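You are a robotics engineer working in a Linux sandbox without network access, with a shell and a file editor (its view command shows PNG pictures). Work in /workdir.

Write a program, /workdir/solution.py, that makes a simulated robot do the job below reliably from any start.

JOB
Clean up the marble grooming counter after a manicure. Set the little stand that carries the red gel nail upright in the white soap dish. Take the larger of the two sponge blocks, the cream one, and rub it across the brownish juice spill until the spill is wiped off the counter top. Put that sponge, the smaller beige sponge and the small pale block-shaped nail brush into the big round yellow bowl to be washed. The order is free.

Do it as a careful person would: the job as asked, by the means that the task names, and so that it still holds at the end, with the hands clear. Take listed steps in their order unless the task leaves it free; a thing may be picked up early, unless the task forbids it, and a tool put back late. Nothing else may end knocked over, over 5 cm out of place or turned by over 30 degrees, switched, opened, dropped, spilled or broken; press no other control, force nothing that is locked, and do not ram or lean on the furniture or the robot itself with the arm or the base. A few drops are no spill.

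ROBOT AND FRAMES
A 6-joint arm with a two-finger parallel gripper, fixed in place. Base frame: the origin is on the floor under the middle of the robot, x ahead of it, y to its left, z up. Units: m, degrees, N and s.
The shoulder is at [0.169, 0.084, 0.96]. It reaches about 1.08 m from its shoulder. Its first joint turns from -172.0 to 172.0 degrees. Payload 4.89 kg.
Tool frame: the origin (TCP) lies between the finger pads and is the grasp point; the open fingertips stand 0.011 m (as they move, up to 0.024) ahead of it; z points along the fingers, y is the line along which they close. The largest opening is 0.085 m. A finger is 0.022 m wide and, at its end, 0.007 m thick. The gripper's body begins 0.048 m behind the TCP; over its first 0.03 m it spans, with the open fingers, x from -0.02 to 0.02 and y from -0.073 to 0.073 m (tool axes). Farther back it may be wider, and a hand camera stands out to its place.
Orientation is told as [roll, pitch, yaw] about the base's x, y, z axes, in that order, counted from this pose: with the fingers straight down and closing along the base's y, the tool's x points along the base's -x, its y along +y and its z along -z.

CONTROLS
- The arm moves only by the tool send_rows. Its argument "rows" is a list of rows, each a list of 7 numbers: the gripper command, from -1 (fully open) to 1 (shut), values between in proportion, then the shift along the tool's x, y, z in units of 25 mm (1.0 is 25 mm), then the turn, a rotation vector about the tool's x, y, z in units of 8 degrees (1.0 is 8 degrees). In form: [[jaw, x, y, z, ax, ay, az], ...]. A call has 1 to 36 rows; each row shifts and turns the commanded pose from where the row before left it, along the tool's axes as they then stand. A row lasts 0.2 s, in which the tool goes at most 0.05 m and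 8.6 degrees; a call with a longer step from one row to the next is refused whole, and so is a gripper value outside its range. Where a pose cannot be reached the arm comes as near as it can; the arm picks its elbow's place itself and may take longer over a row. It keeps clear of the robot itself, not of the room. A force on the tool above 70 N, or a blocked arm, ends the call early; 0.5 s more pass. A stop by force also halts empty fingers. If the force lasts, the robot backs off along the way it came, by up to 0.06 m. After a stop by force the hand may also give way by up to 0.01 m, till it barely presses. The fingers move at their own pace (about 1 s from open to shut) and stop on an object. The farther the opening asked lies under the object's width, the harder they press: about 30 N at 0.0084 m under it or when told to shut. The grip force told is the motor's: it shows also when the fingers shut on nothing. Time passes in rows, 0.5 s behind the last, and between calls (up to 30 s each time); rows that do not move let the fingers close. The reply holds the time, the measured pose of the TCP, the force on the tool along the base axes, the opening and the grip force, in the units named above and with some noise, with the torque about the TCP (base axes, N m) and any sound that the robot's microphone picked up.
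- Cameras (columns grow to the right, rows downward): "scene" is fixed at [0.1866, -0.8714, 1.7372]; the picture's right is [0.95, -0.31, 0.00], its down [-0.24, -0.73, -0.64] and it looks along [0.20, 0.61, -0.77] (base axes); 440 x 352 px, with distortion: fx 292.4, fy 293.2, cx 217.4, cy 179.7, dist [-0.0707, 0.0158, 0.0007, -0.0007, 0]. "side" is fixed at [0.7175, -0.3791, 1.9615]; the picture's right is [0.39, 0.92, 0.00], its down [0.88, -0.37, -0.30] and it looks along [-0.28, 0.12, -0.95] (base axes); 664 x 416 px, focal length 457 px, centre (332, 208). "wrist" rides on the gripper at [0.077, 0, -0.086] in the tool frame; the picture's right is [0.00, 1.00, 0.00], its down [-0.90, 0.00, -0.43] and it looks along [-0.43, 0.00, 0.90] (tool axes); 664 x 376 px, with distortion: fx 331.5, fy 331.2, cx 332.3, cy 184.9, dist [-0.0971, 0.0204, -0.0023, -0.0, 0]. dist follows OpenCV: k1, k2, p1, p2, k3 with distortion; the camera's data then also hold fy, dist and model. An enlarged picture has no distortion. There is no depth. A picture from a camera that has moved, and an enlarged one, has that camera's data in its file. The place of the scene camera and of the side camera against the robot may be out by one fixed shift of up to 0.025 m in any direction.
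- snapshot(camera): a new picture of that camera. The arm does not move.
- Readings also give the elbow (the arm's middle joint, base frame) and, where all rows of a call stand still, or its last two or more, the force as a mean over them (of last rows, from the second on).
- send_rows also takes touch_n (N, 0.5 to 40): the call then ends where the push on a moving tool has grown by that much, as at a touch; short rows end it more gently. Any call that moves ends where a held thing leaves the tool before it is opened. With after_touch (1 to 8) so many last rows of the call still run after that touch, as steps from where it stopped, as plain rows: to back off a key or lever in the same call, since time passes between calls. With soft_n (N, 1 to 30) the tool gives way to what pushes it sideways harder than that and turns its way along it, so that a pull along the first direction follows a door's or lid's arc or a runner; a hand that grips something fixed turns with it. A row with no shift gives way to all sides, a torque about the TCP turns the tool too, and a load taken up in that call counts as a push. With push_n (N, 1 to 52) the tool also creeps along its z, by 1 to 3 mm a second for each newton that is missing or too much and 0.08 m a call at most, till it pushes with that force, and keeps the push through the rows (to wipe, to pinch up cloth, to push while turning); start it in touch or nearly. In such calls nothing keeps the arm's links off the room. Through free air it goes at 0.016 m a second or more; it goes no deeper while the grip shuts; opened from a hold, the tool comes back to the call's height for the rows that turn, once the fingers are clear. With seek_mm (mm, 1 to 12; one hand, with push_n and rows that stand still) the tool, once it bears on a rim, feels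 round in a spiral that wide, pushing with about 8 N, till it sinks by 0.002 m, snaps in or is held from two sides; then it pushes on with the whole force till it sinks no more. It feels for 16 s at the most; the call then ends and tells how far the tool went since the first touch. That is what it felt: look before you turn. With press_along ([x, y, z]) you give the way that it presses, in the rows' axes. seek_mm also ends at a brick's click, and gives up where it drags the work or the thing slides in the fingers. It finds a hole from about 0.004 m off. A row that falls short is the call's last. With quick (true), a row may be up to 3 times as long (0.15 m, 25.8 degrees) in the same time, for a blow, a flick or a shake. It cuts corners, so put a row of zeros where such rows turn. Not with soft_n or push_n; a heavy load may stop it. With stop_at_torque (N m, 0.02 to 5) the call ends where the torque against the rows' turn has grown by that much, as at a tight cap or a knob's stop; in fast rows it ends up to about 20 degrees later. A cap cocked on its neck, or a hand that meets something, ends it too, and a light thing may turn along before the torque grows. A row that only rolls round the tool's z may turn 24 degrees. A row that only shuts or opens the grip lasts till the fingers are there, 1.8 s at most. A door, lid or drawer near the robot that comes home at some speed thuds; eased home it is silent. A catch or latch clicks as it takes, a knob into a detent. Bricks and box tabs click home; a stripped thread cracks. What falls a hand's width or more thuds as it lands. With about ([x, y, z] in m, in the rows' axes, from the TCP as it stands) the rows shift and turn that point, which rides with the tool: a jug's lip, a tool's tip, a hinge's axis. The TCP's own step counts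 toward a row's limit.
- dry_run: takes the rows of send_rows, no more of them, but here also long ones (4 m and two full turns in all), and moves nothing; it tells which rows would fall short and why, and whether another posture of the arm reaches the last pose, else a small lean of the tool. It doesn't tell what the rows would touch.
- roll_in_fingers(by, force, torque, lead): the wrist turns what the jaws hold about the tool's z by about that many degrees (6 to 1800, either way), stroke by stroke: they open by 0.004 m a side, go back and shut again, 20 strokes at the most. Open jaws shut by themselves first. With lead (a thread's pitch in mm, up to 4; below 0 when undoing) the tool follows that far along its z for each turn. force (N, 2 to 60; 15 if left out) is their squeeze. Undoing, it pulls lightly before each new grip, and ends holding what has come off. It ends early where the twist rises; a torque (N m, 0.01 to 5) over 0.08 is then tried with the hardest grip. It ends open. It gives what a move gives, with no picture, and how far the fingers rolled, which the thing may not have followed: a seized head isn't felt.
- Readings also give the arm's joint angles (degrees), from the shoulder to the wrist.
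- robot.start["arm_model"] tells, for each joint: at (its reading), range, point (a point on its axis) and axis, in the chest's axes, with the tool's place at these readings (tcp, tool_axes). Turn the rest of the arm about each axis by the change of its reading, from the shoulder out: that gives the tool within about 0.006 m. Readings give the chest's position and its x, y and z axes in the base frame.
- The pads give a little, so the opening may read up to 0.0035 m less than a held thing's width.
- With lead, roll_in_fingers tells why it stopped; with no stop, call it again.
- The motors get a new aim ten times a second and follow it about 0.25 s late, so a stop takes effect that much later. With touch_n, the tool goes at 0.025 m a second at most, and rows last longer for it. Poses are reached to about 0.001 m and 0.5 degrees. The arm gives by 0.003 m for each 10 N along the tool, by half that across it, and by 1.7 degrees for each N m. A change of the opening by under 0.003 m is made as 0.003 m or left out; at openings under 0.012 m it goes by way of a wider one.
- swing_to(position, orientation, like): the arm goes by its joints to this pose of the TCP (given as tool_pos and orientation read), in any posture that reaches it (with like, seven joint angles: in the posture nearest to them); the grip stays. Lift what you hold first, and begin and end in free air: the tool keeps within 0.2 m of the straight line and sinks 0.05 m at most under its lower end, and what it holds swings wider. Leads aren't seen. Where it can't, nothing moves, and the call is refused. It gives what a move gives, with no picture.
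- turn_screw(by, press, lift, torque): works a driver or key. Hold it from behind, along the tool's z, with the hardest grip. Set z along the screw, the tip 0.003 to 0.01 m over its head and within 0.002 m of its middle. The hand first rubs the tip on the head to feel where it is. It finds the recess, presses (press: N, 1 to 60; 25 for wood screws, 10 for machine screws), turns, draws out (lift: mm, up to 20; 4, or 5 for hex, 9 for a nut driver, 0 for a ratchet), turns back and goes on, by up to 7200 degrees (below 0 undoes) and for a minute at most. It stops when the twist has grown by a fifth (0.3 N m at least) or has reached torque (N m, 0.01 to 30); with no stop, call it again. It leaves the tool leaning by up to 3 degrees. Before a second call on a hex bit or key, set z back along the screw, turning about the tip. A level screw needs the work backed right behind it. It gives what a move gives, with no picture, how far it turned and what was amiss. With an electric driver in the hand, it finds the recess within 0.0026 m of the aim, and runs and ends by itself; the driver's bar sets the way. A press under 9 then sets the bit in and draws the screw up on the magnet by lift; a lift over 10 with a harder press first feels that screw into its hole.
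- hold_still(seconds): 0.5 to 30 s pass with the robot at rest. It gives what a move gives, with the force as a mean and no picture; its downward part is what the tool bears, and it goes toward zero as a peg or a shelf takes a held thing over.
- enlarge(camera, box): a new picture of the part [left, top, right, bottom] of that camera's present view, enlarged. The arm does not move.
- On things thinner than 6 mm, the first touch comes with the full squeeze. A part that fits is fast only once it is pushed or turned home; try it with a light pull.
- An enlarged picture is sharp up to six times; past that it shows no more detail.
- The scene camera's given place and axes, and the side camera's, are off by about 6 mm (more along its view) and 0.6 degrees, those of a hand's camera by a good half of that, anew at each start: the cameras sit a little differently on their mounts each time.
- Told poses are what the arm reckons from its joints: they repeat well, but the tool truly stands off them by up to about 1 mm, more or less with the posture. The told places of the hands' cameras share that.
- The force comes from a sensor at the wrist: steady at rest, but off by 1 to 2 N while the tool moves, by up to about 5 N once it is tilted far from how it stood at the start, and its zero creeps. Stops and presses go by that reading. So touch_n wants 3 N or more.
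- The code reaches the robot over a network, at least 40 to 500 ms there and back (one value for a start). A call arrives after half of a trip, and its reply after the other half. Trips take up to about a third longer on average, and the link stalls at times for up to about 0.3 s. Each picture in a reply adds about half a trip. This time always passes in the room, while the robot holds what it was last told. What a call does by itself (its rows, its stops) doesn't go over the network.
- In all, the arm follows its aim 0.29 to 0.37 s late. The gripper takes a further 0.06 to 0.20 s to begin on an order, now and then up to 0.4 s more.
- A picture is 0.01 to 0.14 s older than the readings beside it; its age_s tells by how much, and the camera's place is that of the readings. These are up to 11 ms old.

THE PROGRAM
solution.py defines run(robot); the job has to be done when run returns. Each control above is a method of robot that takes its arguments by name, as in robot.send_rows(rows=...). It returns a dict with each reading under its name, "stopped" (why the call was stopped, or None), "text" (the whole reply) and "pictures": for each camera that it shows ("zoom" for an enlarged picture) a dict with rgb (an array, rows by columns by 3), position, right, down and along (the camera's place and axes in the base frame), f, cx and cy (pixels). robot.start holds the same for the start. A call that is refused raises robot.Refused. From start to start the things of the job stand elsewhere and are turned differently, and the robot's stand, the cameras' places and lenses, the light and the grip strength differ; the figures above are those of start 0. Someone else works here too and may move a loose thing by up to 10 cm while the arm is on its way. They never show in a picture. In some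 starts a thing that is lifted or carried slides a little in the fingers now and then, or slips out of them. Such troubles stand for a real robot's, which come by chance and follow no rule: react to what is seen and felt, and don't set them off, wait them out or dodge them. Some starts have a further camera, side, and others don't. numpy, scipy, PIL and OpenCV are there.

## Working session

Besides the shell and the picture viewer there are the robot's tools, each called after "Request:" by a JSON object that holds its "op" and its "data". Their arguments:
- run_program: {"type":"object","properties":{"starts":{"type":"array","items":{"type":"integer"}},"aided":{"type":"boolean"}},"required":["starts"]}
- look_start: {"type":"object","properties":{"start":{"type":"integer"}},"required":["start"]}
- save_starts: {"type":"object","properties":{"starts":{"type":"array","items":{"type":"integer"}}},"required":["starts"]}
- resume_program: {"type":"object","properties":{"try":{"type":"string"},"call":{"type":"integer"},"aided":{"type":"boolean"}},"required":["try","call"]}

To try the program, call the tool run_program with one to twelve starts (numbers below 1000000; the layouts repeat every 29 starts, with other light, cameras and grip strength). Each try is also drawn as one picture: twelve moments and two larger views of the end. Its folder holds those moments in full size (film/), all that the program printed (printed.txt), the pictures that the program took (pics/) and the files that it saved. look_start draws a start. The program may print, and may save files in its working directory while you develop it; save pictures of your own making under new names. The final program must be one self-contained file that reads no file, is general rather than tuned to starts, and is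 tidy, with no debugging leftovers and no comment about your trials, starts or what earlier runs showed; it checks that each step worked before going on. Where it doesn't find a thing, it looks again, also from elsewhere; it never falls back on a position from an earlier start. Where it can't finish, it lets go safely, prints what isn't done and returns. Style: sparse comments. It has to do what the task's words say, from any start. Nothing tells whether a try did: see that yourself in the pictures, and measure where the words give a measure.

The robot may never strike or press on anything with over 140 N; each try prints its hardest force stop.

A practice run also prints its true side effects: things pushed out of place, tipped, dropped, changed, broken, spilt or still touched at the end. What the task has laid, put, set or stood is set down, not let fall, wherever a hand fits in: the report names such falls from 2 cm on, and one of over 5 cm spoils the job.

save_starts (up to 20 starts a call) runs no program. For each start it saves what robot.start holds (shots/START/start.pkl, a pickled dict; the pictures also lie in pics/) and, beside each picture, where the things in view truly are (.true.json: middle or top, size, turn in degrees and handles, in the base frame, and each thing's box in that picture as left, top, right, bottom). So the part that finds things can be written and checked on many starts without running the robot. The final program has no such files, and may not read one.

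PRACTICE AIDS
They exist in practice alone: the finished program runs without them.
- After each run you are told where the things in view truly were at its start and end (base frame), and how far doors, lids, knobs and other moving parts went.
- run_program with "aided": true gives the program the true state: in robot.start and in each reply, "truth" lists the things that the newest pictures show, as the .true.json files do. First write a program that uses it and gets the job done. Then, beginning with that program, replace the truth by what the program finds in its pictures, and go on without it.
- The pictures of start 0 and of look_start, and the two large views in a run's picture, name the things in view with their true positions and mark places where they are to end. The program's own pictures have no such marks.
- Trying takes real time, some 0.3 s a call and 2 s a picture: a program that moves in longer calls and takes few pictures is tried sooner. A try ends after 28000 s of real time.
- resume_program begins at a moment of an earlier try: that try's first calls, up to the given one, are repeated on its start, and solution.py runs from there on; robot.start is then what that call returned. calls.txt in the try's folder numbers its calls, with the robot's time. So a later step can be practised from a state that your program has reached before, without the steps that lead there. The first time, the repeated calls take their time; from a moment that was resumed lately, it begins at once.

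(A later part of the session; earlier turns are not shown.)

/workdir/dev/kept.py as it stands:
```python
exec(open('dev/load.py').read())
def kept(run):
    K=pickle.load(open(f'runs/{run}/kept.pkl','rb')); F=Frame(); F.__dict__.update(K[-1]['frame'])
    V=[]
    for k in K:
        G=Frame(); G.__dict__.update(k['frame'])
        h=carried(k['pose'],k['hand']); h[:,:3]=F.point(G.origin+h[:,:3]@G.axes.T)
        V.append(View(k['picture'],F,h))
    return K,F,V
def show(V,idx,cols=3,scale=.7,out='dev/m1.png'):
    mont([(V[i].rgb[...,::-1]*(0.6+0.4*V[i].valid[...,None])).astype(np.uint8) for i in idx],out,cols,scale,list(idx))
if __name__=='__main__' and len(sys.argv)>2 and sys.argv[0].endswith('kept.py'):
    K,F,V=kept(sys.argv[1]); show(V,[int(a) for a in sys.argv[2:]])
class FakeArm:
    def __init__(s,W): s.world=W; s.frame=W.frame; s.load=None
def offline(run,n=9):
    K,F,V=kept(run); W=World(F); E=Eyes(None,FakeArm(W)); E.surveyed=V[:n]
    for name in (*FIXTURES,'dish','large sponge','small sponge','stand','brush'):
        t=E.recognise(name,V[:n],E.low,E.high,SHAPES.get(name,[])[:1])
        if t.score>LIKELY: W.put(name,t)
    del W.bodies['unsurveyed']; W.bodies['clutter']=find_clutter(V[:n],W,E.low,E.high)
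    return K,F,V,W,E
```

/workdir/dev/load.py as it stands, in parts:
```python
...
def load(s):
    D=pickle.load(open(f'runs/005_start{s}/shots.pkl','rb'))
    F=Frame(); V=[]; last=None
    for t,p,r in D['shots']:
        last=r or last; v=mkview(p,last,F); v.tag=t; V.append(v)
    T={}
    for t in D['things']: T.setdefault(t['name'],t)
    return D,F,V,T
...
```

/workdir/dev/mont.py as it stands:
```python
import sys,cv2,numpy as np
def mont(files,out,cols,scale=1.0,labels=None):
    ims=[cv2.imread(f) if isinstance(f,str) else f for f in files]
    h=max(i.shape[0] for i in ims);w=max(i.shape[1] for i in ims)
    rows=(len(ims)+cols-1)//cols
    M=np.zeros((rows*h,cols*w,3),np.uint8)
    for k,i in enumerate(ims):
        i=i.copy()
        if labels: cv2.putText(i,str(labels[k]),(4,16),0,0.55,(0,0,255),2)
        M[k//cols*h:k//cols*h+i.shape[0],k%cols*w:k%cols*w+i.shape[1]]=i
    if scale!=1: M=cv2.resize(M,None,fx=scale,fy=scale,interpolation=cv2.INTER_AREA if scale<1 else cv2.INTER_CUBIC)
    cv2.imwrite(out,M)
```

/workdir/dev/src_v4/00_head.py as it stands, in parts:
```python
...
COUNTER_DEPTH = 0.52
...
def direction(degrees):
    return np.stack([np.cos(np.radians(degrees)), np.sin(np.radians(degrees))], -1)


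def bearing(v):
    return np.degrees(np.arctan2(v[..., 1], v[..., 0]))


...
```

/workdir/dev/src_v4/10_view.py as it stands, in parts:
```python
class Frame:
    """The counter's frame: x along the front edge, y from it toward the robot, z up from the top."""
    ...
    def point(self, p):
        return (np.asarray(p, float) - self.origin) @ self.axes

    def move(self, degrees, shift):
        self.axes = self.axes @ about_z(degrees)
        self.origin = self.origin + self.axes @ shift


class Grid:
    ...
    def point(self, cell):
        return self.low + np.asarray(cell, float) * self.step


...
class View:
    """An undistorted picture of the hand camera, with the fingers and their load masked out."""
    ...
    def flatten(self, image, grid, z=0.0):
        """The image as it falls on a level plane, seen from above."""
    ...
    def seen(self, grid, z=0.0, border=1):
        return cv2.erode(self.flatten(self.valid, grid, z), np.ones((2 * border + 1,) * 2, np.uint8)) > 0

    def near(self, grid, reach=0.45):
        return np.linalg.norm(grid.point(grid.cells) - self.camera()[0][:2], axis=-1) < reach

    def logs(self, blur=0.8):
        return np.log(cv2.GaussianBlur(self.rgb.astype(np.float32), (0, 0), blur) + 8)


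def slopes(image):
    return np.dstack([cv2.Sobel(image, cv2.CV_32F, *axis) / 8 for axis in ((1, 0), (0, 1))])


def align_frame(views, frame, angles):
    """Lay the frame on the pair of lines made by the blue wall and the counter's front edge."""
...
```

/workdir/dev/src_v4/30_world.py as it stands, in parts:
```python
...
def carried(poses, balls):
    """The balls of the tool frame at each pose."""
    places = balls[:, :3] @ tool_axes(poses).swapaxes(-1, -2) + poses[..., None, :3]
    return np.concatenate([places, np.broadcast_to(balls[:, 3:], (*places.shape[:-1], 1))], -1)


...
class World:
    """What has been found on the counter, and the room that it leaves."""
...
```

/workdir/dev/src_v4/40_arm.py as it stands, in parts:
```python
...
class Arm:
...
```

```bash
cd /workdir; cut -c1-200 runs/021_start27/log.txt | head -90; sed -n 1,20p runs/021_start27/calls.txt | tr '\n' ';'; ls runs/021_start27/pics | head -8
```

```text
    4 pic 0 [   0.19   -0.15    0.38 -104.    -15.3   -19.8 ]
   12 pic 1 [   0.26   -0.14    0.4  -123.9   -14.5    -0.2 ]
   15 pic 2 [   0.41   -0.1     0.31 -143.7   -15.4    -0.2 ]
   17 pic 3 [   0.49   -0.15    0.41 -163.9     0.3    20.1 ]
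   22 pic 4 [  0.64  -0.11   0.31 -84.   -15.    -0.1 ]
   23 pic 5 [  0.59  -0.03   0.33 -84.    -0.3    0.2 ]
   26 pic 6 [  0.39   0.06   0.31 -83.9  -14.8   -0.3 ]
   26 frame 44.8 [ 0.3416 -0.3429  0.84  ] [0. 0. 0. 0. 0. 0.] 8
   26   see 6 bowl 0 0.86 [ 0.552 -0.13   0.   ] 0
   26   see 6 flosser 0 0.00 [ 0.743 -0.047  0.   ] 0
   38 pic 7 [ -0.25  -0.17   0.33 -84.7  -30.   -19.9 ]
   38   see 7 flosser 0 -1.00 [0. 0. 0.] 0
   45 pic 8 [  0.62  -0.09   0.31 -44.7  -15.1    0.  ]
   45   see 8 flosser 0 0.52 [ 0.778 -0.065  0.   ] 0
   51 pic 9 [  0.72   0.05   0.27  75.6   29.9  -19.8 ]
   51   see 9 flosser 0 0.58 [ 0.786 -0.061  0.   ] 0
   54 pic 10 [  0.82   0.06   0.26 115.4   30.1   20.1 ]
   54   see 10 flosser 0 0.44 [ 0.799 -0.079  0.   ] 0
   54   see 10 flosser 0 0.59 [ 0.806 -0.058  0.   ] 0
   56 pic 11 [  0.8    0.07   0.27 135.7   30.3   20.1 ]
   56   see 11 flosser 0 0.53 [ 0.804 -0.057  0.   ] 0
   56   see 11 lamp 0 0.51 [ 0.658 -0.086  0.   ] 0
   56   see 11 heater 0 0.00 [ 0.521 -0.276  0.   ] 0
   56   see 11 teal stand 0 0.73 [ 0.32  -0.086  0.   ] 101
   62 pic 12 [  0.9    0.     0.14  95.5   29.9  -19.9 ]
   64 pic 13 [  0.93   0.02   0.14  75.6   30.   -19.8 ]
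   70 pic 14 [  0.91   0.02   0.14 -24.4  -30.2  -19.9 ]
   75 pic 15 [   0.91    0.03    0.21 -104.4   -14.6    19.8 ]
   75 frame 44.8 [ 0.3416 -0.3429  0.84  ] [0. 0. 0. 0. 0. 0.] 12
   75   see 15 bowl 0 0.86 [ 0.552 -0.13   0.   ] 0
   75   see 15 flosser 0 0.43 [ 0.794 -0.08   0.   ] 0
   75   see 15 lamp 0 0.79 [ 0.785 -0.06   0.   ] 0
   75   see 15 heater 0 0.00 [ 0.521 -0.276  0.   ] 0
   75   see 15 teal stand 0 0.73 [ 0.32  -0.086  0.   ] 101
   75   see 15 dish p 0.05 [ 0.871 -0.28   0.   ] 66
   75   see 15 large sponge 0 0.00 [ 0.494 -0.109  0.   ] 30
   75   see 15 small sponge 0 0.68 [ 0.199 -0.115  0.   ] 180
   75   see 15 stand 0 0.00 [ 0.415 -0.192  0.   ] 99
   75   see 15 brush 0 0.75 [ 0.434 -0.018  0.   ] 54
   75   see 15 spill p 1.00 [ 0.033 -0.102  0.   ] 0
   97 pic 16 [ -0.42  -0.36   0.23 -84.3  -15.4  -20.  ]
   97   see 16 stand 0 -1.00 [0. 0. 0.] 0
  125 pic 17 [ -0.41  -0.23   0.24 -84.3    0.2  -19.9 ]
  125   see 17 stand 0 0.00 [-0.193 -0.251  0.   ] 94
  131 pic 18 [ -0.49  -0.12   0.25 -84.4   14.9    0.3 ]
  131   see 18 stand 1 0.08 [-0.136 -0.252  0.   ] 137
  138 stop stopped in row 17: the arm was blocked (hand on something outside); the commanded pose is now the measured one
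  138 Traceback (most recent call last):
  File "solution.py", line 1515, in run
    job.work()
    ~~~~~~~~^^
  File "solution.py", line 1502, in work
    self.eyes.survey()
    ~~~~~~~~~~~~~~~~^^
  File "solution.py", line 952, in survey
    self.locate(name)
    ~~~~~~~~~~~^^^^^^
  File "solution.py", line 1043, in locate
    thing = self.search(name, views=self.surveyed)
  File "solution.py", line 1029, in search
    view = self.look_at(target, 0.33, views, but)
  File "solution.py", line 916, in look_at
    if self.arm.travel(poses[i]):
       ~~~~~~~~~~~~~~~^^^^^^^^^^
  File "solution.py", line 855, in travel
    self.follow(way[1:])
    ~~~~~~~~~~~^^^^^^^^^
  File "solution.py", line 849, in follow
    raise Mishap('the arm was stopped')
<run_path>.Mishap: the arm was stopped

1 0.5 s dry_run;2 3.8 s send_rows;3 3.8 s snapshot;4 8.0 s dry_run;5 8.0 s dry_run;6 8.1 s dry_run;7 8.2 s dry_run;8 8.2 s dry_run;9 8.3 s dry_run;10 8.5 s dry_run;11 8.7 s dry_run;12 8.8 s dry_run;13 9.3 s dry_run;14 9.4 s dry_run;15 9.5 s dry_run;16 9.6 s dry_run;17 9.7 s dry_run;18 9.8 s dry_run;19 10.0 s dry_run;20 10.0 s dry_run;000_scene.json
000_scene.png
000_side.json
000_side.png
000_wrist.json
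000_wrist.png
003_wrist.json
003_wrist.png
```

```bash
cd /workdir; cat dev/load.py; grep -n 'slip\|grip \|grasp \|pic 1[4-9]\|set ' runs/021_start22/log.txt | cut -c1-150 | head -20
```

```text
import sys,pickle,glob,time;sys.path.insert(0,'dev')
from mont import mont
import numpy as np
for f in sorted(glob.glob('src/*.py')): exec(compile(open(f).read(),f,'exec'))
log=lambda *a:None; logged=lambda n,f:f; keep=lambda *a:None
np.set_printoptions(precision=4,suppress=True,linewidth=160)
STARTS=(0,2,4,5,7,8,9,10,12,14,16,18)
def mkview(p,r,F):
    R=F.axes.T@Rotation.from_euler('xyz',r['orientation'],degrees=True).as_matrix()@FINGERS_DOWN
    h=hand_balls(min(r['gripper_width'],0.085)); h[:,:3]=F.point(r['tool_pos'])+h[:,:3]@R.T
    return View(p,F,h)
def load(s):
    D=pickle.load(open(f'runs/005_start{s}/shots.pkl','rb'))
    F=Frame(); V=[]; last=None
    for t,p,r in D['shots']:
        last=r or last; v=mkview(p,last,F); v.tag=t; V.append(v)
    T={}
    for t in D['things']: T.setdefault(t['name'],t)
    return D,F,V,T
def loadc(s):
    D,F,V,T=load(s); F.axes,F.origin,F.mount=pickle.load(open(f'dev/frame{s}.pkl','rb'))
    P={k:F.point(t.get('centre',t.get('top'))) for k,t in T.items()}
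    return D,F,V,T,P
def overlay(v,founds,im=None,k=1):
    im=cv2.resize(v.rgb[...,::-1],None,fx=k,fy=k,interpolation=cv2.INTER_CUBIC) if im is None else im
    for f in founds:
        for c,p in f.shape.parts:
            q=f.world(p)
            if v.depth(q).min()>.02: cv2.polylines(im,[cv2.convexHull((((v.project(q)+.5)*k-.5)*16).astype(np.int32))],True,(0,255,0),1,cv2.LINE_AA,4)
    return im
def true_found(F,T,k,shape):
    t=T[k]; p=F.point(t['centre'])*[1,1,0]
    if 'corners' in t:
        c=F.point(t['corners']); e=max((c[1]-c[0],c[2]-c[1]),key=np.linalg.norm); yaw=bearing(e)
    else: yaw=t['yaw']-bearing(F.axes[:,0])+(90 if 'nail s' in k else 0)
    return Found(shape,p,yaw,1)
33:   90 pic 14 [ 0.11 -0.05  0.15 35.    0.1   0.2 ]
35:   93 pic 15 [ 0.15 -0.08  0.14 55.3  -0.3  19.8 ]
37:   93 grasp brush [   0.1025   -0.0545    0.0249 -160.        0.        0.    ] w 0.024 0.046 room 0.02373 0
38:  104 pic 16 [   0.1    -0.05    0.09 -160.     -0.2    -0.2 ]
43:  112 grip 0.024 30.7
44:  121 pic 17 [   0.54   -0.14    0.14 -160.3     0.1     6.5 ]
48:  130 set brush bowl True [   0.5357   -0.1363    0.0297 -160.        0.3       6.4556] [-0.0003 -0.0027  0.0006  0.2    -0.2     0.0444] [0.0, 0.0
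49:  136 pic 18 [   0.53   -0.14    0.16 -159.8     0.      0.4 ]
51:  139 pic 19 [   0.5    -0.11    0.15 -139.8    -0.2    19.9 ]
57:  149 grasp small sponge [   0.1502   -0.1233    0.0328 -160.        0.        0.    ] w 0.02583 0.063 room 0.03 0
62:  164 grip 0.0264 4.5
67:  182 set small sponge bowl True [   0.4903   -0.1606    0.0392 -160.        0.2      12.816 ] [ 0.0009 -0.0008 -0.0043 -0.1     0.      0.184 ] [-
76:  198 grasp stand [  0.4873  -0.2405   0.0375  65.     -20.       0.    ] w 0.0132 0.04425 room 0.004411 1.524
77:  198 grasp stand [  0.4873  -0.2405   0.0375  65.     -20.       0.    ] w 0.0132 0.04425 room 0.004411 1.524
82:  219 grip 0.0128 30.8
87:  236 set stand dish True [ -0.1838  -0.0858   0.0423  33.     -19.9      0.    ] [-0.     -0.0013 -0.001  -0.3     0.1     0.3   ] [-0.1, -0.7, 0.
100:  265 grasp large sponge [-0.0992 -0.4234  0.0317 -5.      0.      0.    ] w 0.03843 0.083 room 0.01057 0.24
105:  282 grip 0.0384 6.1
126:  334 set large sponge bowl True [ 0.4892 -0.1103  0.0409 20.      0.      8.8341] [ 0.0005 -0.0021 -0.0041 -0.2    -0.      0.0659] [0.3, -0.7, 2
```

```bash
cd /workdir; cat runs/021_start27/calls.txt | awk '{print $4}' | uniq -c | head -30 | tr '\n' ';'; python - <<'E'
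import pickle,numpy as np
K=pickle.load(open('runs/021_start27/kept.pkl','rb'))
for k in K[:8]: print(k['pose'].round(2), k['state']['tool_pos'], k['state']['joint angles'], k['state']['elbow'])
E
python dev/kept.py 021_start27 0 1 2 3 7 8 11 16 18
```

```text
      1 dry_run;      1 send_rows;      1 snapshot;     19 dry_run;      1 send_rows;      1 snapshot;      1 dry_run;      1 send_rows;      1 snapshot;      1 dry_run;      1 send_rows;      1 snapshot;      1 dry_run;      1 send_rows;      1 snapshot;      1 dry_run;      1 send_rows;      1 snapshot;      1 dry_run;      1 send_rows;      1 snapshot;      6 dry_run;      2 send_rows;      1 snapshot;      1 dry_run;      1 send_rows;      1 snapshot;      1 dry_run;      1 send_rows;      1 snapshot;[   0.19   -0.15    0.38 -104.    -15.3   -19.8 ] [0.2053, 0.0622, 1.2175] [6.2, -36.7, 0.0, 102.8, 53.1, 111.3, 71.4] [-0.193, -0.02, 1.3011]
[   0.26   -0.14    0.4  -123.9   -14.5    -0.2 ] [0.2436, 0.1207, 1.2432] [13.8, -34.6, 0.0, 98.9, 63.2, 104.5, 93.8] [-0.1759, -0.051, 1.3099]
[ 4.100e-01 -1.000e-01  3.100e-01 -1.437e+02 -1.540e+01 -2.000e-01] [0.3257, 0.2532, 1.1492] [30.2, -12.3, 0.0, 98.7, 76.2, 101.6, 131.0] [-0.0221, -0.0398, 1.3752]
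[ 4.900e-01 -1.500e-01  4.100e-01 -1.639e+02  3.000e-01  2.010e+01] [0.4177, 0.2695, 1.2541] [28.8, -11.1, 0.0, 88.5, 88.5, 106.9, 147.1] [-0.0151, -0.033, 1.3769]
[  0.64  -0.11   0.31 -84.   -15.    -0.1 ] [0.4981, 0.3992, 1.1496] [35.2, 10.9, 0.0, 79.1, 93.9, 104.5, 74.7] [0.122, 0.0519, 1.377]
[ 5.9e-01 -3.0e-02  3.3e-01 -8.4e+01 -3.0e-01  2.0e-01] [0.4075, 0.4324, 1.1745] [37.3, 6.3, 0.0, 78.7, 85.3, 90.3, 77.3] [0.0929, 0.0339, 1.3821]
[ 3.90e-01  6.00e-02  3.10e-01 -8.39e+01 -1.48e+01 -3.00e-01] [0.2003, 0.348, 1.1514] [56.8, -15.7, 0.0, 102.8, 85.0, 104.7, 97.1] [-0.009, -0.092, 1.369]
[ -0.25  -0.17   0.33 -84.7  -30.   -19.9 ] [0.2806, -0.636, 1.1655] [-84.1, 6.8, 0.0, 94.6, 136.6, 85.2, -37.3] [0.072, -0.0491, 1.3822]
```

View /workdir/dev/m1.png

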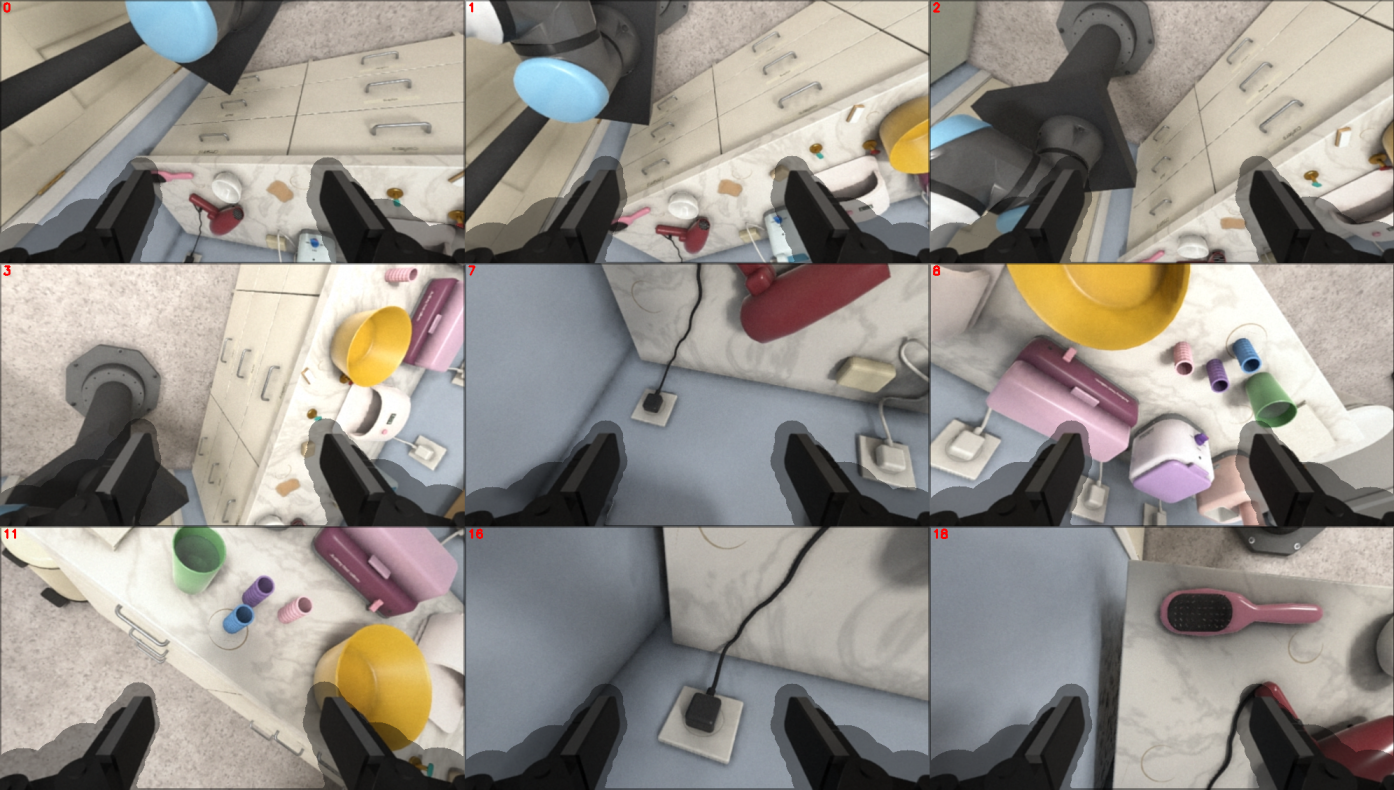

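Request:
{"op": "save_starts", "data": {"starts": [20,21,22,23,24,25,26,27,28]}}

```text
shots/20: start.pkl, pics/000_scene.true.json, pics/000_wrist.true.json, pics/000_side.true.json
shots/21: start.pkl, pics/000_scene.true.json, pics/000_wrist.true.json, pics/000_side.true.json
shots/22: start.pkl, pics/000_scene.true.json, pics/000_wrist.true.json, pics/000_side.true.json
shots/23: start.pkl, pics/000_scene.true.json, pics/000_wrist.true.json, pics/000_side.true.json
shots/24: start.pkl, pics/000_scene.true.json, pics/000_wrist.true.json, pics/000_side.true.json
shots/25: start.pkl, pics/000_scene.true.json, pics/000_wrist.true.json, pics/000_side.true.json
shots/26: start.pkl, pics/000_scene.true.json, pics/000_wrist.true.json, pics/000_side.true.json
shots/27: start.pkl, pics/000_scene.true.json, pics/000_wrist.true.json, pics/000_side.true.json
shots/28: start.pkl, pics/000_scene.true.json, pics/000_wrist.true.json, pics/000_side.true.json
```

```bash
cd /workdir; cat > dev/first.py <<'E'
exec(open('dev/load.py').read())
import json,os
class R: pass
def start(s):
    r=R(); r.start=pickle.load(open(f'shots/{s}/start.pkl','rb')); return r
def true_edge(s):
    ref={'makeup sponge':.125,'soap dish':.085,'face sponge':.426,'water flosser':.375,'nail lamp':.305,'hair dryer':.218,'roller heater':.365}
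    for f in glob.glob(f'shots/{s}/pics/*.true.json'):
        T=json.load(open(f)); T=T if isinstance(T,list) else T.get('things')
        for t in T:
            if t['name'] in ref:
                p=t.get('centre',t.get('middle',t.get('top'))); return np.dot(p[:2],direction(135))+ref[t['name']]
def firsts(s):
    r=start(s); W=World(Frame()); A=Arm(r,W); P=r.start['pictures']
    return r,W,A,[View(P['wrist'],W.frame,carried(A.pose,A.hand)),View(P['scene'],W.frame,np.zeros((0,4)))]
if __name__=='__main__' and sys.argv[0].endswith('first.py'):
    for s in (sys.argv[1:] or sorted(map(int,os.listdir('shots')))):
        r,W,A,V=firsts(s); align_frame(V,W.frame,np.arange(0,360,1.0)); F=W.frame
        print(s,'ang %.0f'%bearing(F.axes[:,0]),'edge %.3f true %.3f'%(F.origin@F.axes[:,1],true_edge(s)),r.start['tool_pos'],r.start['orientation'],np.round(r.start['pictures']['scene']['position'],2),list(r.start['pictures'])[2:])
E
time python dev/first.py; python - <<'E'
import sys; sys.path.insert(0,'dev')
from mont import mont
import cv2
mont([cv2.resize(cv2.imread(f'shots/27/pics/000_{c}.png'),(600,400)) for c in ('scene','wrist')],'dev/m1.png',2,1,['scene','wrist'])
E
```

```text
0 ang 45 edge -0.488 true -0.475 [0.4074, -0.2316, 1.2757] [0.0, 0.0, 0.0] [ 0.19 -0.87  1.74] ['side']
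1 ang 45 edge -0.468 true -0.475 [0.4249, -0.2113, 1.2761] [-0.2, -0.1, 0.0] [0.56 0.73 1.85] ['side']
2 ang 45 edge -0.532 true -0.525 [0.3798, -0.0787, 1.2926] [-0.1, 0.0, 0.1] [-0.15 -0.45  1.67] ['side']
3 ang 45 edge -0.480 true -0.475 [0.3499, -0.2713, 1.303] [0.0, 0.0, 0.1] [0.57 0.53 1.57] ['side']
4 ang 43 edge -0.440 true -0.426 [0.1433, -0.4972, 1.2912] [0.0, 0.0, 0.1] [0.36 0.4  1.68] ['side']
5 ang 45 edge -0.428 true -0.426 [0.3665, -0.3011, 1.2112] [0.0, 0.0, 0.0] [ 0.53 -0.56  1.96] ['side']
6 ang 45 edge -0.384 true -0.375 [0.3813, -0.2822, 1.2921] [0.0, 0.0, 0.1] [0.57 0.6  1.33] ['side']
7 ang 45 edge -0.488 true -0.475 [0.3776, -0.0899, 1.3129] [0.1, 0.0, 0.2] [ 0.29 -0.76  1.8 ] ['side']
8 ang 45 edge -0.372 true -0.375 [0.4309, -0.0533, 1.2885] [0.0, -0.2, 0.0] [ 0.06 -0.74  1.76] ['side']
9 ang 45 edge -0.420 true -0.425 [0.2729, -0.3876, 1.2686] [0.0, -0.1, 0.2] [0.57 0.42 1.73] ['side']
10 ang 45 edge -0.380 true -0.375 [0.4666, -0.0826, 1.2697] [0.1, -0.1, 0.2] [-0.2  -0.42  1.68] ['side']
11 ang 45 edge -0.476 true -0.475 [0.3045, -0.3056, 1.2539] [0.0, 0.0, 0.0] [-0.03 -0.72  1.7 ] ['side']
12 ang 45 edge -0.528 true -0.525 [0.4977, -0.2606, 1.2279] [0.0, 0.0, 0.0] [0.56 0.41 1.69] ['side']
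13 ang 45 edge -0.472 true -0.475 [0.3714, -0.1116, 1.306] [0.0, 0.1, 0.0] [ 0.2  -0.83  1.7 ] ['side']
14 ang 46 edge -0.404 true -0.375 [0.5549, -0.0796, 1.2038] [0.0, 0.0, 0.0] [-0.2  -0.35  1.68] ['side']
15 ang 45 edge -0.420 true -0.425 [0.3099, -0.3584, 1.253] [0.0, 0.0, 0.0] [0.54 0.52 1.53] ['side']
16 ang 45 edge -0.416 true -0.425 [0.4981, -0.2565, 1.2258] [-0.1, 0.0, 0.1] [ 0.22 -0.78  1.81] ['side']
17 ang 45 edge -0.416 true -0.426 [0.4609, -0.1109, 1.284] [0.0, -0.1, 0.0] [ 0.12 -0.77  1.73] ['side']
18 ang 45 edge -0.336 true -0.324 [0.209, -0.3271, 1.2687] [-0.1, 0.0, 0.0] [0.33 0.4  1.73] ['side']
19 ang 45 edge -0.432 true -0.425 [0.4593, -0.3264, 1.244] [0.0, 0.0, 0.0] [0.43 0.38 1.71] ['side']
20 ang 44 edge -0.488 true -0.476 [0.1549, -0.5388, 1.2491] [0.0, 0.0, 0.1] [-0.28 -0.46  1.52] ['side']
21 ang 45 edge -0.324 true -0.325 [0.3873, -0.0225, 1.2919] [0.0, 0.0, 0.1] [-0.31 -0.49  2.1 ] ['side']
22 ang 45 edge -0.480 true -0.475 [0.3817, 0.0727, 1.3087] [0.1, 0.0, 0.0] [-0.08 -0.57  1.71] ['side']
23 ang 45 edge -0.440 true -0.425 [0.1103, -0.4923, 1.2408] [0.0, 0.0, 0.0] [0.41 0.3  1.79] ['side']
24 ang 45 edge -0.428 true -0.425 [0.4169, -0.3177, 1.249] [0.0, 0.0, 0.0] [ 0.16 -0.85  1.75] ['side']
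25 ang 45 edge -0.420 true -0.425 [0.3869, -0.0245, 1.3138] [0.0, -0.1, -0.1] [-0.04 -0.57  1.76] ['side']
26 ang 44 edge -0.488 true -0.475 [0.172, -0.4031, 1.2096] [0.0, 0.0, 0.0] [0.47 0.47 1.65] ['side']
27 ang 44 edge 0.056 true -0.475 [0.4734, 0.0319, 1.2606] [0.0, 0.0, 0.1] [0.33 0.8  1.71] ['side']
28 ang 45 edge -0.488 true -0.475 [0.0681, -0.4693, 1.1843] [-0.1, 0.0, 0.0] [ 0.17 -0.85  1.8 ] ['side']
real	0m12.011s
user	0m12.032s
sys	0m0.493s
```

View /workdir/dev/m1.png

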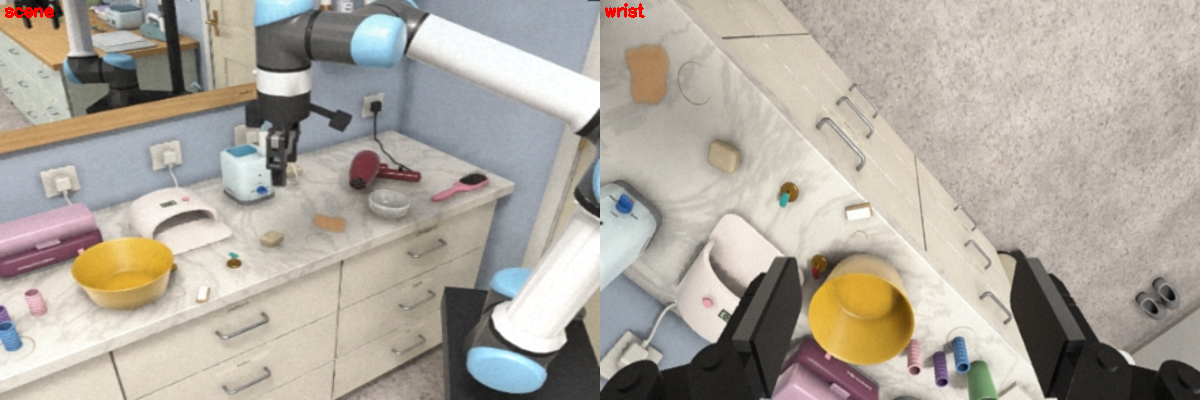

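Request:
{"op": "save_starts", "data": {"starts": [56,85,114,143,172,201,51,80,109,49,52,55,57,62,72,76,30,44,46,48]}}

```text
shots/56: start.pkl, pics/000_scene.true.json, pics/000_wrist.true.json, pics/000_side.true.json
shots/85: start.pkl, pics/000_scene.true.json, pics/000_wrist.true.json, pics/000_side.true.json
shots/114: start.pkl, pics/000_scene.true.json, pics/000_wrist.true.json, pics/000_side.true.json
shots/143: start.pkl, pics/000_scene.true.json, pics/000_wrist.true.json, pics/000_side.true.json
shots/172: start.pkl, pics/000_scene.true.json, pics/000_wrist.true.json, pics/000_side.true.json
shots/201: start.pkl, pics/000_scene.true.json, pics/000_wrist.true.json, pics/000_side.true.json
shots/51: start.pkl, pics/000_scene.true.json, pics/000_wrist.true.json, pics/000_side.true.json
shots/80: start.pkl, pics/000_scene.true.json, pics/000_wrist.true.json, pics/000_side.true.json
shots/109: start.pkl, pics/000_scene.true.json, pics/000_wrist.true.json, pics/000_side.true.json
shots/49: start.pkl, pics/000_scene.true.json, pics/000_wrist.true.json, pics/000_side.true.json
shots/52: start.pkl, pics/000_scene.true.json, pics/000_wrist.true.json, pics/000_side.true.json
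shots/55: start.pkl, pics/000_scene.true.json, pics/000_wrist.true.json, pics/000_side.true.json
shots/57: start.pkl, pics/000_scene.true.json, pics/000_wrist.true.json, pics/000_side.true.json
shots/62: start.pkl, pics/000_scene.true.json, pics/000_wrist.true.json, pics/000_side.true.json
shots/72: start.pkl, pics/000_scene.true.json, pics/000_wrist.true.json, pics/000_side.true.json
shots/76: start.pkl, pics/000_scene.true.json, pics/000_wrist.true.json, pics/000_side.true.json
shots/30: start.pkl, pics/000_scene.true.json, pics/000_wrist.true.json, pics/000_side.true.json
shots/44: start.pkl, pics/000_scene.true.json, pics/000_wrist.true.json, pics/000_side.true.json
shots/46: start.pkl, pics/000_scene.true.json, pics/000_wrist.true.json, pics/000_side.true.json
shots/48: start.pkl, pics/000_scene.true.json, pics/000_wrist.true.json, pics/000_side.true.json
```

Request:
{"op": "save_starts", "data": {"starts": [300,301,302,303,304,305,306,307,308,309,310,311,312,313,314,315,316,317,318,319]}}

```text
shots/300: start.pkl, pics/000_scene.true.json, pics/000_wrist.true.json, pics/000_side.true.json
shots/301: start.pkl, pics/000_scene.true.json, pics/000_wrist.true.json, pics/000_side.true.json
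shots/302: start.pkl, pics/000_scene.true.json, pics/000_wrist.true.json, pics/000_side.true.json
shots/303: start.pkl, pics/000_scene.true.json, pics/000_wrist.true.json, pics/000_side.true.json
shots/304: start.pkl, pics/000_scene.true.json, pics/000_wrist.true.json, pics/000_side.true.json
shots/305: start.pkl, pics/000_scene.true.json, pics/000_wrist.true.json, pics/000_side.true.json
shots/306: start.pkl, pics/000_scene.true.json, pics/000_wrist.true.json, pics/000_side.true.json
shots/307: start.pkl, pics/000_scene.true.json, pics/000_wrist.true.json, pics/000_side.true.json
shots/308: start.pkl, pics/000_scene.true.json, pics/000_wrist.true.json, pics/000_side.true.json
shots/309: start.pkl, pics/000_scene.true.json, pics/000_wrist.true.json, pics/000_side.true.json
shots/310: start.pkl, pics/000_scene.true.json, pics/000_wrist.true.json, pics/000_side.true.json
shots/311: start.pkl, pics/000_scene.true.json, pics/000_wrist.true.json, pics/000_side.true.json
shots/312: start.pkl, pics/000_scene.true.json, pics/000_wrist.true.json, pics/000_side.true.json
shots/313: start.pkl, pics/000_scene.true.json, pics/000_wrist.true.json, pics/000_side.true.json
shots/314: start.pkl, pics/000_scene.true.json, pics/000_wrist.true.json, pics/000_side.true.json
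shots/315: start.pkl, pics/000_scene.true.json, pics/000_wrist.true.json, pics/000_side.true.json
shots/316: start.pkl, pics/000_scene.true.json, pics/000_wrist.true.json, pics/000_side.true.json
shots/317: start.pkl, pics/000_scene.true.json, pics/000_wrist.true.json, pics/000_side.true.json
shots/318: start.pkl, pics/000_scene.true.json, pics/000_wrist.true.json, pics/000_side.true.json
shots/319: start.pkl, pics/000_scene.true.json, pics/000_wrist.true.json, pics/000_side.true.json
```

Request:
{"op": "save_starts", "data": {"starts": [320,321,322,323,324,325,326,327,328,400,401,402,403,404,405,406,407,408,409,410]}}

```text
shots/320: start.pkl, pics/000_scene.true.json, pics/000_wrist.true.json, pics/000_side.true.json
shots/321: start.pkl, pics/000_scene.true.json, pics/000_wrist.true.json, pics/000_side.true.json
shots/322: start.pkl, pics/000_scene.true.json, pics/000_wrist.true.json, pics/000_side.true.json
shots/323: start.pkl, pics/000_scene.true.json, pics/000_wrist.true.json, pics/000_side.true.json
shots/324: start.pkl, pics/000_scene.true.json, pics/000_wrist.true.json, pics/000_side.true.json
shots/325: start.pkl, pics/000_scene.true.json, pics/000_wrist.true.json, pics/000_side.true.json
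shots/326: start.pkl, pics/000_scene.true.json, pics/000_wrist.true.json, pics/000_side.true.json
shots/327: start.pkl, pics/000_scene.true.json, pics/000_wrist.true.json, pics/000_side.true.json
shots/328: start.pkl, pics/000_scene.true.json, pics/000_wrist.true.json, pics/000_side.true.json
shots/400: start.pkl, pics/000_scene.true.json, pics/000_wrist.true.json, pics/000_side.true.json
shots/401: start.pkl, pics/000_scene.true.json, pics/000_wrist.true.json, pics/000_side.true.json
shots/402: start.pkl, pics/000_scene.true.json, pics/000_wrist.true.json, pics/000_side.true.json
shots/403: start.pkl, pics/000_scene.true.json, pics/000_wrist.true.json, pics/000_side.true.json
shots/404: start.pkl, pics/000_scene.true.json, pics/000_wrist.true.json, pics/000_side.true.json
shots/405: start.pkl, pics/000_scene.true.json, pics/000_wrist.true.json, pics/000_side.true.json
shots/406: start.pkl, pics/000_scene.true.json, pics/000_wrist.true.json, pics/000_side.true.json
shots/407: start.pkl, pics/000_scene.true.json, pics/000_wrist.true.json, pics/000_side.true.json
shots/408: start.pkl, pics/000_scene.true.json, pics/000_wrist.true.json, pics/000_side.true.json
shots/409: start.pkl, pics/000_scene.true.json, pics/000_wrist.true.json, pics/000_side.true.json
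shots/410: start.pkl, pics/000_scene.true.json, pics/000_wrist.true.json, pics/000_side.true.json
```

```bash
cd /workdir; python dev/first.py | awk '{d=$5-$7; if (d<0) d=-d; if (d>0.03|| $3<43 || $3>47 || $1%29==27 || $1%29==22) print}'; ls shots | wc -l
```

```text
22 ang 45 edge -0.480 true -0.475 [0.3817, 0.0727, 1.3087] [0.1, 0.0, 0.0] [-0.08 -0.57  1.71] ['side']
27 ang 44 edge 0.056 true -0.475 [0.4734, 0.0319, 1.2606] [0.0, 0.0, 0.1] [0.33 0.8  1.71] ['side']
46 ang 42 edge -0.444 true -0.426 [0.2789, -0.3835, 1.2419] [0.0, 0.0, 0.0] [0.31 0.57 2.01] ['side']
51 ang 44 edge -0.484 true -0.475 [0.2604, -0.4848, 1.2046] [0.0, 0.0, 0.1] [ 0.28 -0.77  1.82] ['side']
56 ang -104 edge 0.684 true -0.475 [0.5307, -0.0939, 1.2381] [0.0, 0.0, 0.1] [0.21 0.75 1.73] ['side']
80 ang 45 edge -0.456 true -0.475 [0.4681, -0.3078, 1.2571] [0.0, 0.0, 0.1] [ 0.13 -0.77  1.76] ['side']
85 ang 44 edge -0.584 true -0.475 [0.4674, 0.0725, 1.245] [0.0, 0.0, -0.1] [ 0.23 -0.71  1.81] ['side']
109 ang 46 edge -0.476 true -0.475 [0.3118, -0.4019, 1.2125] [0.0, 0.0, 0.0] [ 0.1  -0.77  1.73] ['side']
114 ang 45 edge -0.500 true -0.475 [0.3679, -0.2407, 1.2497] [0.0, 0.1, 0.0] [ 0.18 -0.77  1.75] ['side']
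143 ang -111 edge 0.764 true -0.475 [0.386, -0.0393, 1.301] [0.0, 0.0, 0.1] [0.41 0.44 1.64] ['side']
172 ang 45 edge -0.484 true -0.475 [0.4357, -0.2667, 1.2428] [0.0, 0.0, 0.0] [ 0.27 -0.78  1.79] ['side']
201 ang 45 edge -0.484 true -0.475 [0.4293, -0.2003, 1.2788] [0.1, 0.0, 0.0] [-0.02 -0.62  1.7 ] ['side']
301 ang 45 edge -0.508 true -0.475 [0.4382, -0.1231, 1.3042] [0.0, 0.0, 0.0] [-0.22 -0.45  1.62] ['side']
307 ang 45 edge -0.456 true -0.426 [0.4709, 0.0558, 1.2669] [-0.1, 0.0, 0.1] [-0.1  -0.58  1.69] ['side']
312 ang 45 edge -0.488 true -0.475 [0.1854, -0.341, 1.2758] [-0.1, 0.0, 0.0] [ 0.21 -0.8   1.78] ['side']
317 ang 45 edge -0.500 true -0.475 [0.2943, -0.3724, 1.2306] [-0.1, 0.0, 0.0] [0.39 0.27 1.8 ] ['side']
404 ang 45 edge -0.480 true -0.475 [0.3022, -0.3652, 1.2418] [0.0, 0.0, 0.1] [0.44 0.49 1.57] ['side']
89
```

```bash
cd /workdir; cat > /tmp/t.py <<'E'
import sys; sys.argv=['x']
exec(open('dev/first.py').read())
ims=[];lab=[]
for s in (56,85,143,46):
    r,W,A,V=firsts(s); F=W.frame; F.move(45,[0,true_edge(s),0])
    g=Grid((-1,-.9),(1.3,.5),.004)
    v=V[1]; ims.append(cv2.resize(v.rgb[...,::-1],g.size)); lab.append(s)
    for v in V[::-1]:
        f=np.ascontiguousarray((v.flatten(v.rgb,g)*v.seen(g)[...,None])[...,::-1])
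        for y in (0,-.52): cv2.line(f,(0,int((y+.9)/.004)),(40,int((y+.9)/.004)),(0,0,255),1)
        ims.append(f); lab.append(s)
mont(ims,'dev/m1.png',3,.8,lab)
E
python /tmp/t.py
```

```text
(no output)
```

View /workdir/dev/m1.png

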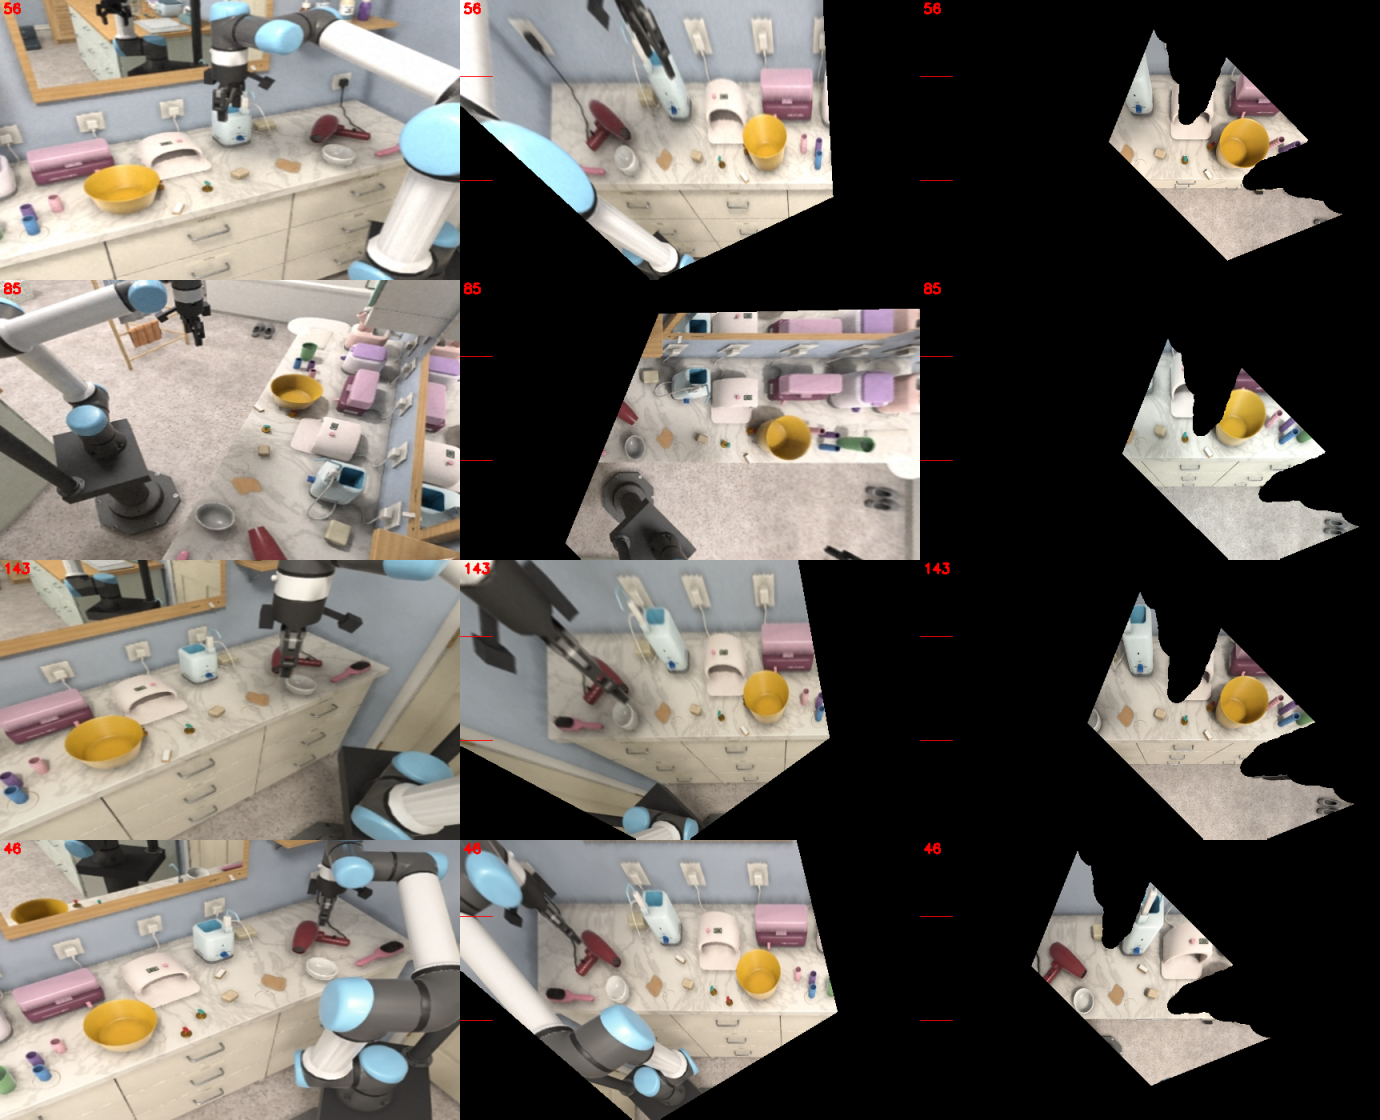

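```bash
cd /workdir; cat > /tmp/t.py <<'E'
import sys; sys.argv=['x']
exec(open('dev/first.py').read())
def scores(views, frame, angles):
    grid = Grid((-1.4, -1.4), (1.4, 1.4), 0.004)
    places, blues, to_blue, to_bright = [], [], [], []
    for view in views:
        flat, seen = view.flatten(view.logs(1.2), grid), view.seen(grid, border=2) & view.near(grid, 1.8)
        blue = flat[..., 2] - flat[..., 0]
        blue = (blue - np.median(blue[seen])).clip(0, 0.2)
        places.append(grid.point(grid.cells[seen])); blues.append(blue[seen]>0.15)
        for store, image, full in ((to_blue, blue,0.02), (to_bright, flat.mean(-1),0.03)):
            slope = slopes(image)[seen]
            store.append(slope / np.maximum(np.linalg.norm(slope, axis=-1, keepdims=True), full))
    places, blues, to_blue, to_bright = (np.concatenate(a) for a in (places, blues, to_blue, to_bright))
    depth = round(COUNTER_DEPTH / grid.step); out={k:[] for k in 'abcd'}
    offs=(np.arange(1001-depth)+depth)*grid.step-2
    for angle in angles:
        normal = direction(angle + 90)
        rows = np.round((places @ normal + 2) / grid.step).astype(int)
        wall, edge = (ndimage.gaussian_filter1d(np.bincount(rows, -slope @ normal, 1001), 1.0) for slope in (to_blue, to_bright))
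        wall = wall[:-depth].clip(0)
        e=ndimage.maximum_filter1d(abs(edge), 5)[depth:]
        B,N=np.cumsum(np.bincount(rows,blues,1001)),np.cumsum(np.bincount(rows,None,1001))
        i=np.arange(1001-depth)
        front=(B[i+20]-B[i+3])/(N[i+20]-N[i+3]+1); back=(B[i]-B[i-10])/(N[i]-N[i-10]+1)
        ok=(offs<-.2)&(offs>-.8)
        out['a'].append(ok*wall*(e+.5*wall)); out['b'].append(ok*wall*(e+.5*wall)*(back-front).clip(0)); out['c'].append(ok*wall*(e+.2*wall)*(back-front).clip(0)); out['d'].append(ok*wall*e)
    return {k:np.array(v) for k,v in out.items()},offs
res={k:[] for k in 'abcd'}
for s in sorted(map(int,os.listdir('shots'))):
    r,W,A,V=firsts(s); ang=np.arange(0,360,1.0); S,offs=scores(V,W.frame,ang); te=true_edge(s)
    good=(abs(ang-45)[:,None]<=6)&(abs(offs-te)<.05)
    for k,sc in S.items():
        i,j=np.unravel_index(sc.argmax(),sc.shape)
        res[k].append((round(sc[good].max()/sc[~good].max(),2),s,ang[i]-45,round(offs[j]-te,3)))
for k,v in res.items():
    print(k,[tuple(map(float,x)) for x in sorted(v)[:5]],'maxerr',np.abs(np.array(v)[:,2:]).max(0))
E
time python /tmp/t.py
```

```text
a [(0.36, 46.0, 0.0, -0.062), (0.76, 55.0, 0.0, -0.057), (0.88, 3.0, 0.0, -0.053), (0.95, 49.0, 0.0, -0.056), (1.16, 20.0, -1.0, -0.044)] maxerr [2.    0.062]
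b [(0.25, 46.0, 0.0, -0.062), (0.49, 55.0, 0.0, -0.061), (0.75, 3.0, 0.0, -0.057), (0.78, 49.0, 0.0, -0.056), (1.2, 19.0, 0.0, -0.043)] maxerr [3.    0.062]
c [(0.31, 46.0, 0.0, -0.066), (0.5, 55.0, 0.0, -0.061), (0.76, 3.0, 0.0, -0.057), (0.8, 49.0, 0.0, -0.056), (1.13, 19.0, 0.0, -0.043)] maxerr [3.    0.066]
d [(0.47, 46.0, 1.0, -0.058), (0.78, 55.0, 0.0, -0.057), (0.91, 3.0, 0.0, -0.053), (1.02, 49.0, 0.0, -0.048), (1.21, 20.0, -1.0, -0.044)] maxerr [1.    0.058]
real	1m8.613s
user	1m9.226s
sys	0m0.595s
```

```bash
cd /workdir; sed -i 's/blue = (blue - np.median(blue\[seen\])).clip(0, 0.2)/blue = (blue - np.median(blue[seen])).clip(-0.15)/; s/blue\[seen\]>0.15/blue[seen].clip(0,.2)/; s/(to_blue, blue,0.02)/(to_blue, blue,0.03)/' /tmp/t.py; sed -i 's/abs(offs-te)<.05/abs(offs-te)<.04/' /tmp/t.py; time python /tmp/t.py
```

```text
a [(0.28, 46.0, 0.0, -0.062), (0.57, 55.0, 0.0, -0.057), (0.84, 3.0, 0.0, -0.053), (0.9, 19.0, 0.0, -0.043), (0.99, 20.0, -1.0, -0.044)] maxerr [2.    0.062]
b [(0.17, 46.0, 0.0, -0.062), (0.21, 55.0, 0.0, -0.057), (0.43, 3.0, 1.0, -0.057), (0.62, 49.0, 0.0, -0.056), (0.87, 20.0, -3.0, -0.044)] maxerr [3.    0.062]
c [(0.19, 46.0, 0.0, -0.062), (0.21, 55.0, 0.0, -0.057), (0.47, 3.0, 1.0, -0.057), (0.62, 49.0, 0.0, -0.056), (0.78, 20.0, -3.0, -0.044)] maxerr [3.    0.062]
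d [(0.31, 46.0, 1.0, -0.058), (0.72, 55.0, 0.0, -0.057), (0.98, 3.0, 0.0, -0.053), (0.98, 19.0, 0.0, -0.043), (1.14, 301.0, -1.0, -0.037)] maxerr [1.    0.058]
real	1m12.660s
user	1m13.107s
sys	0m0.582s
```

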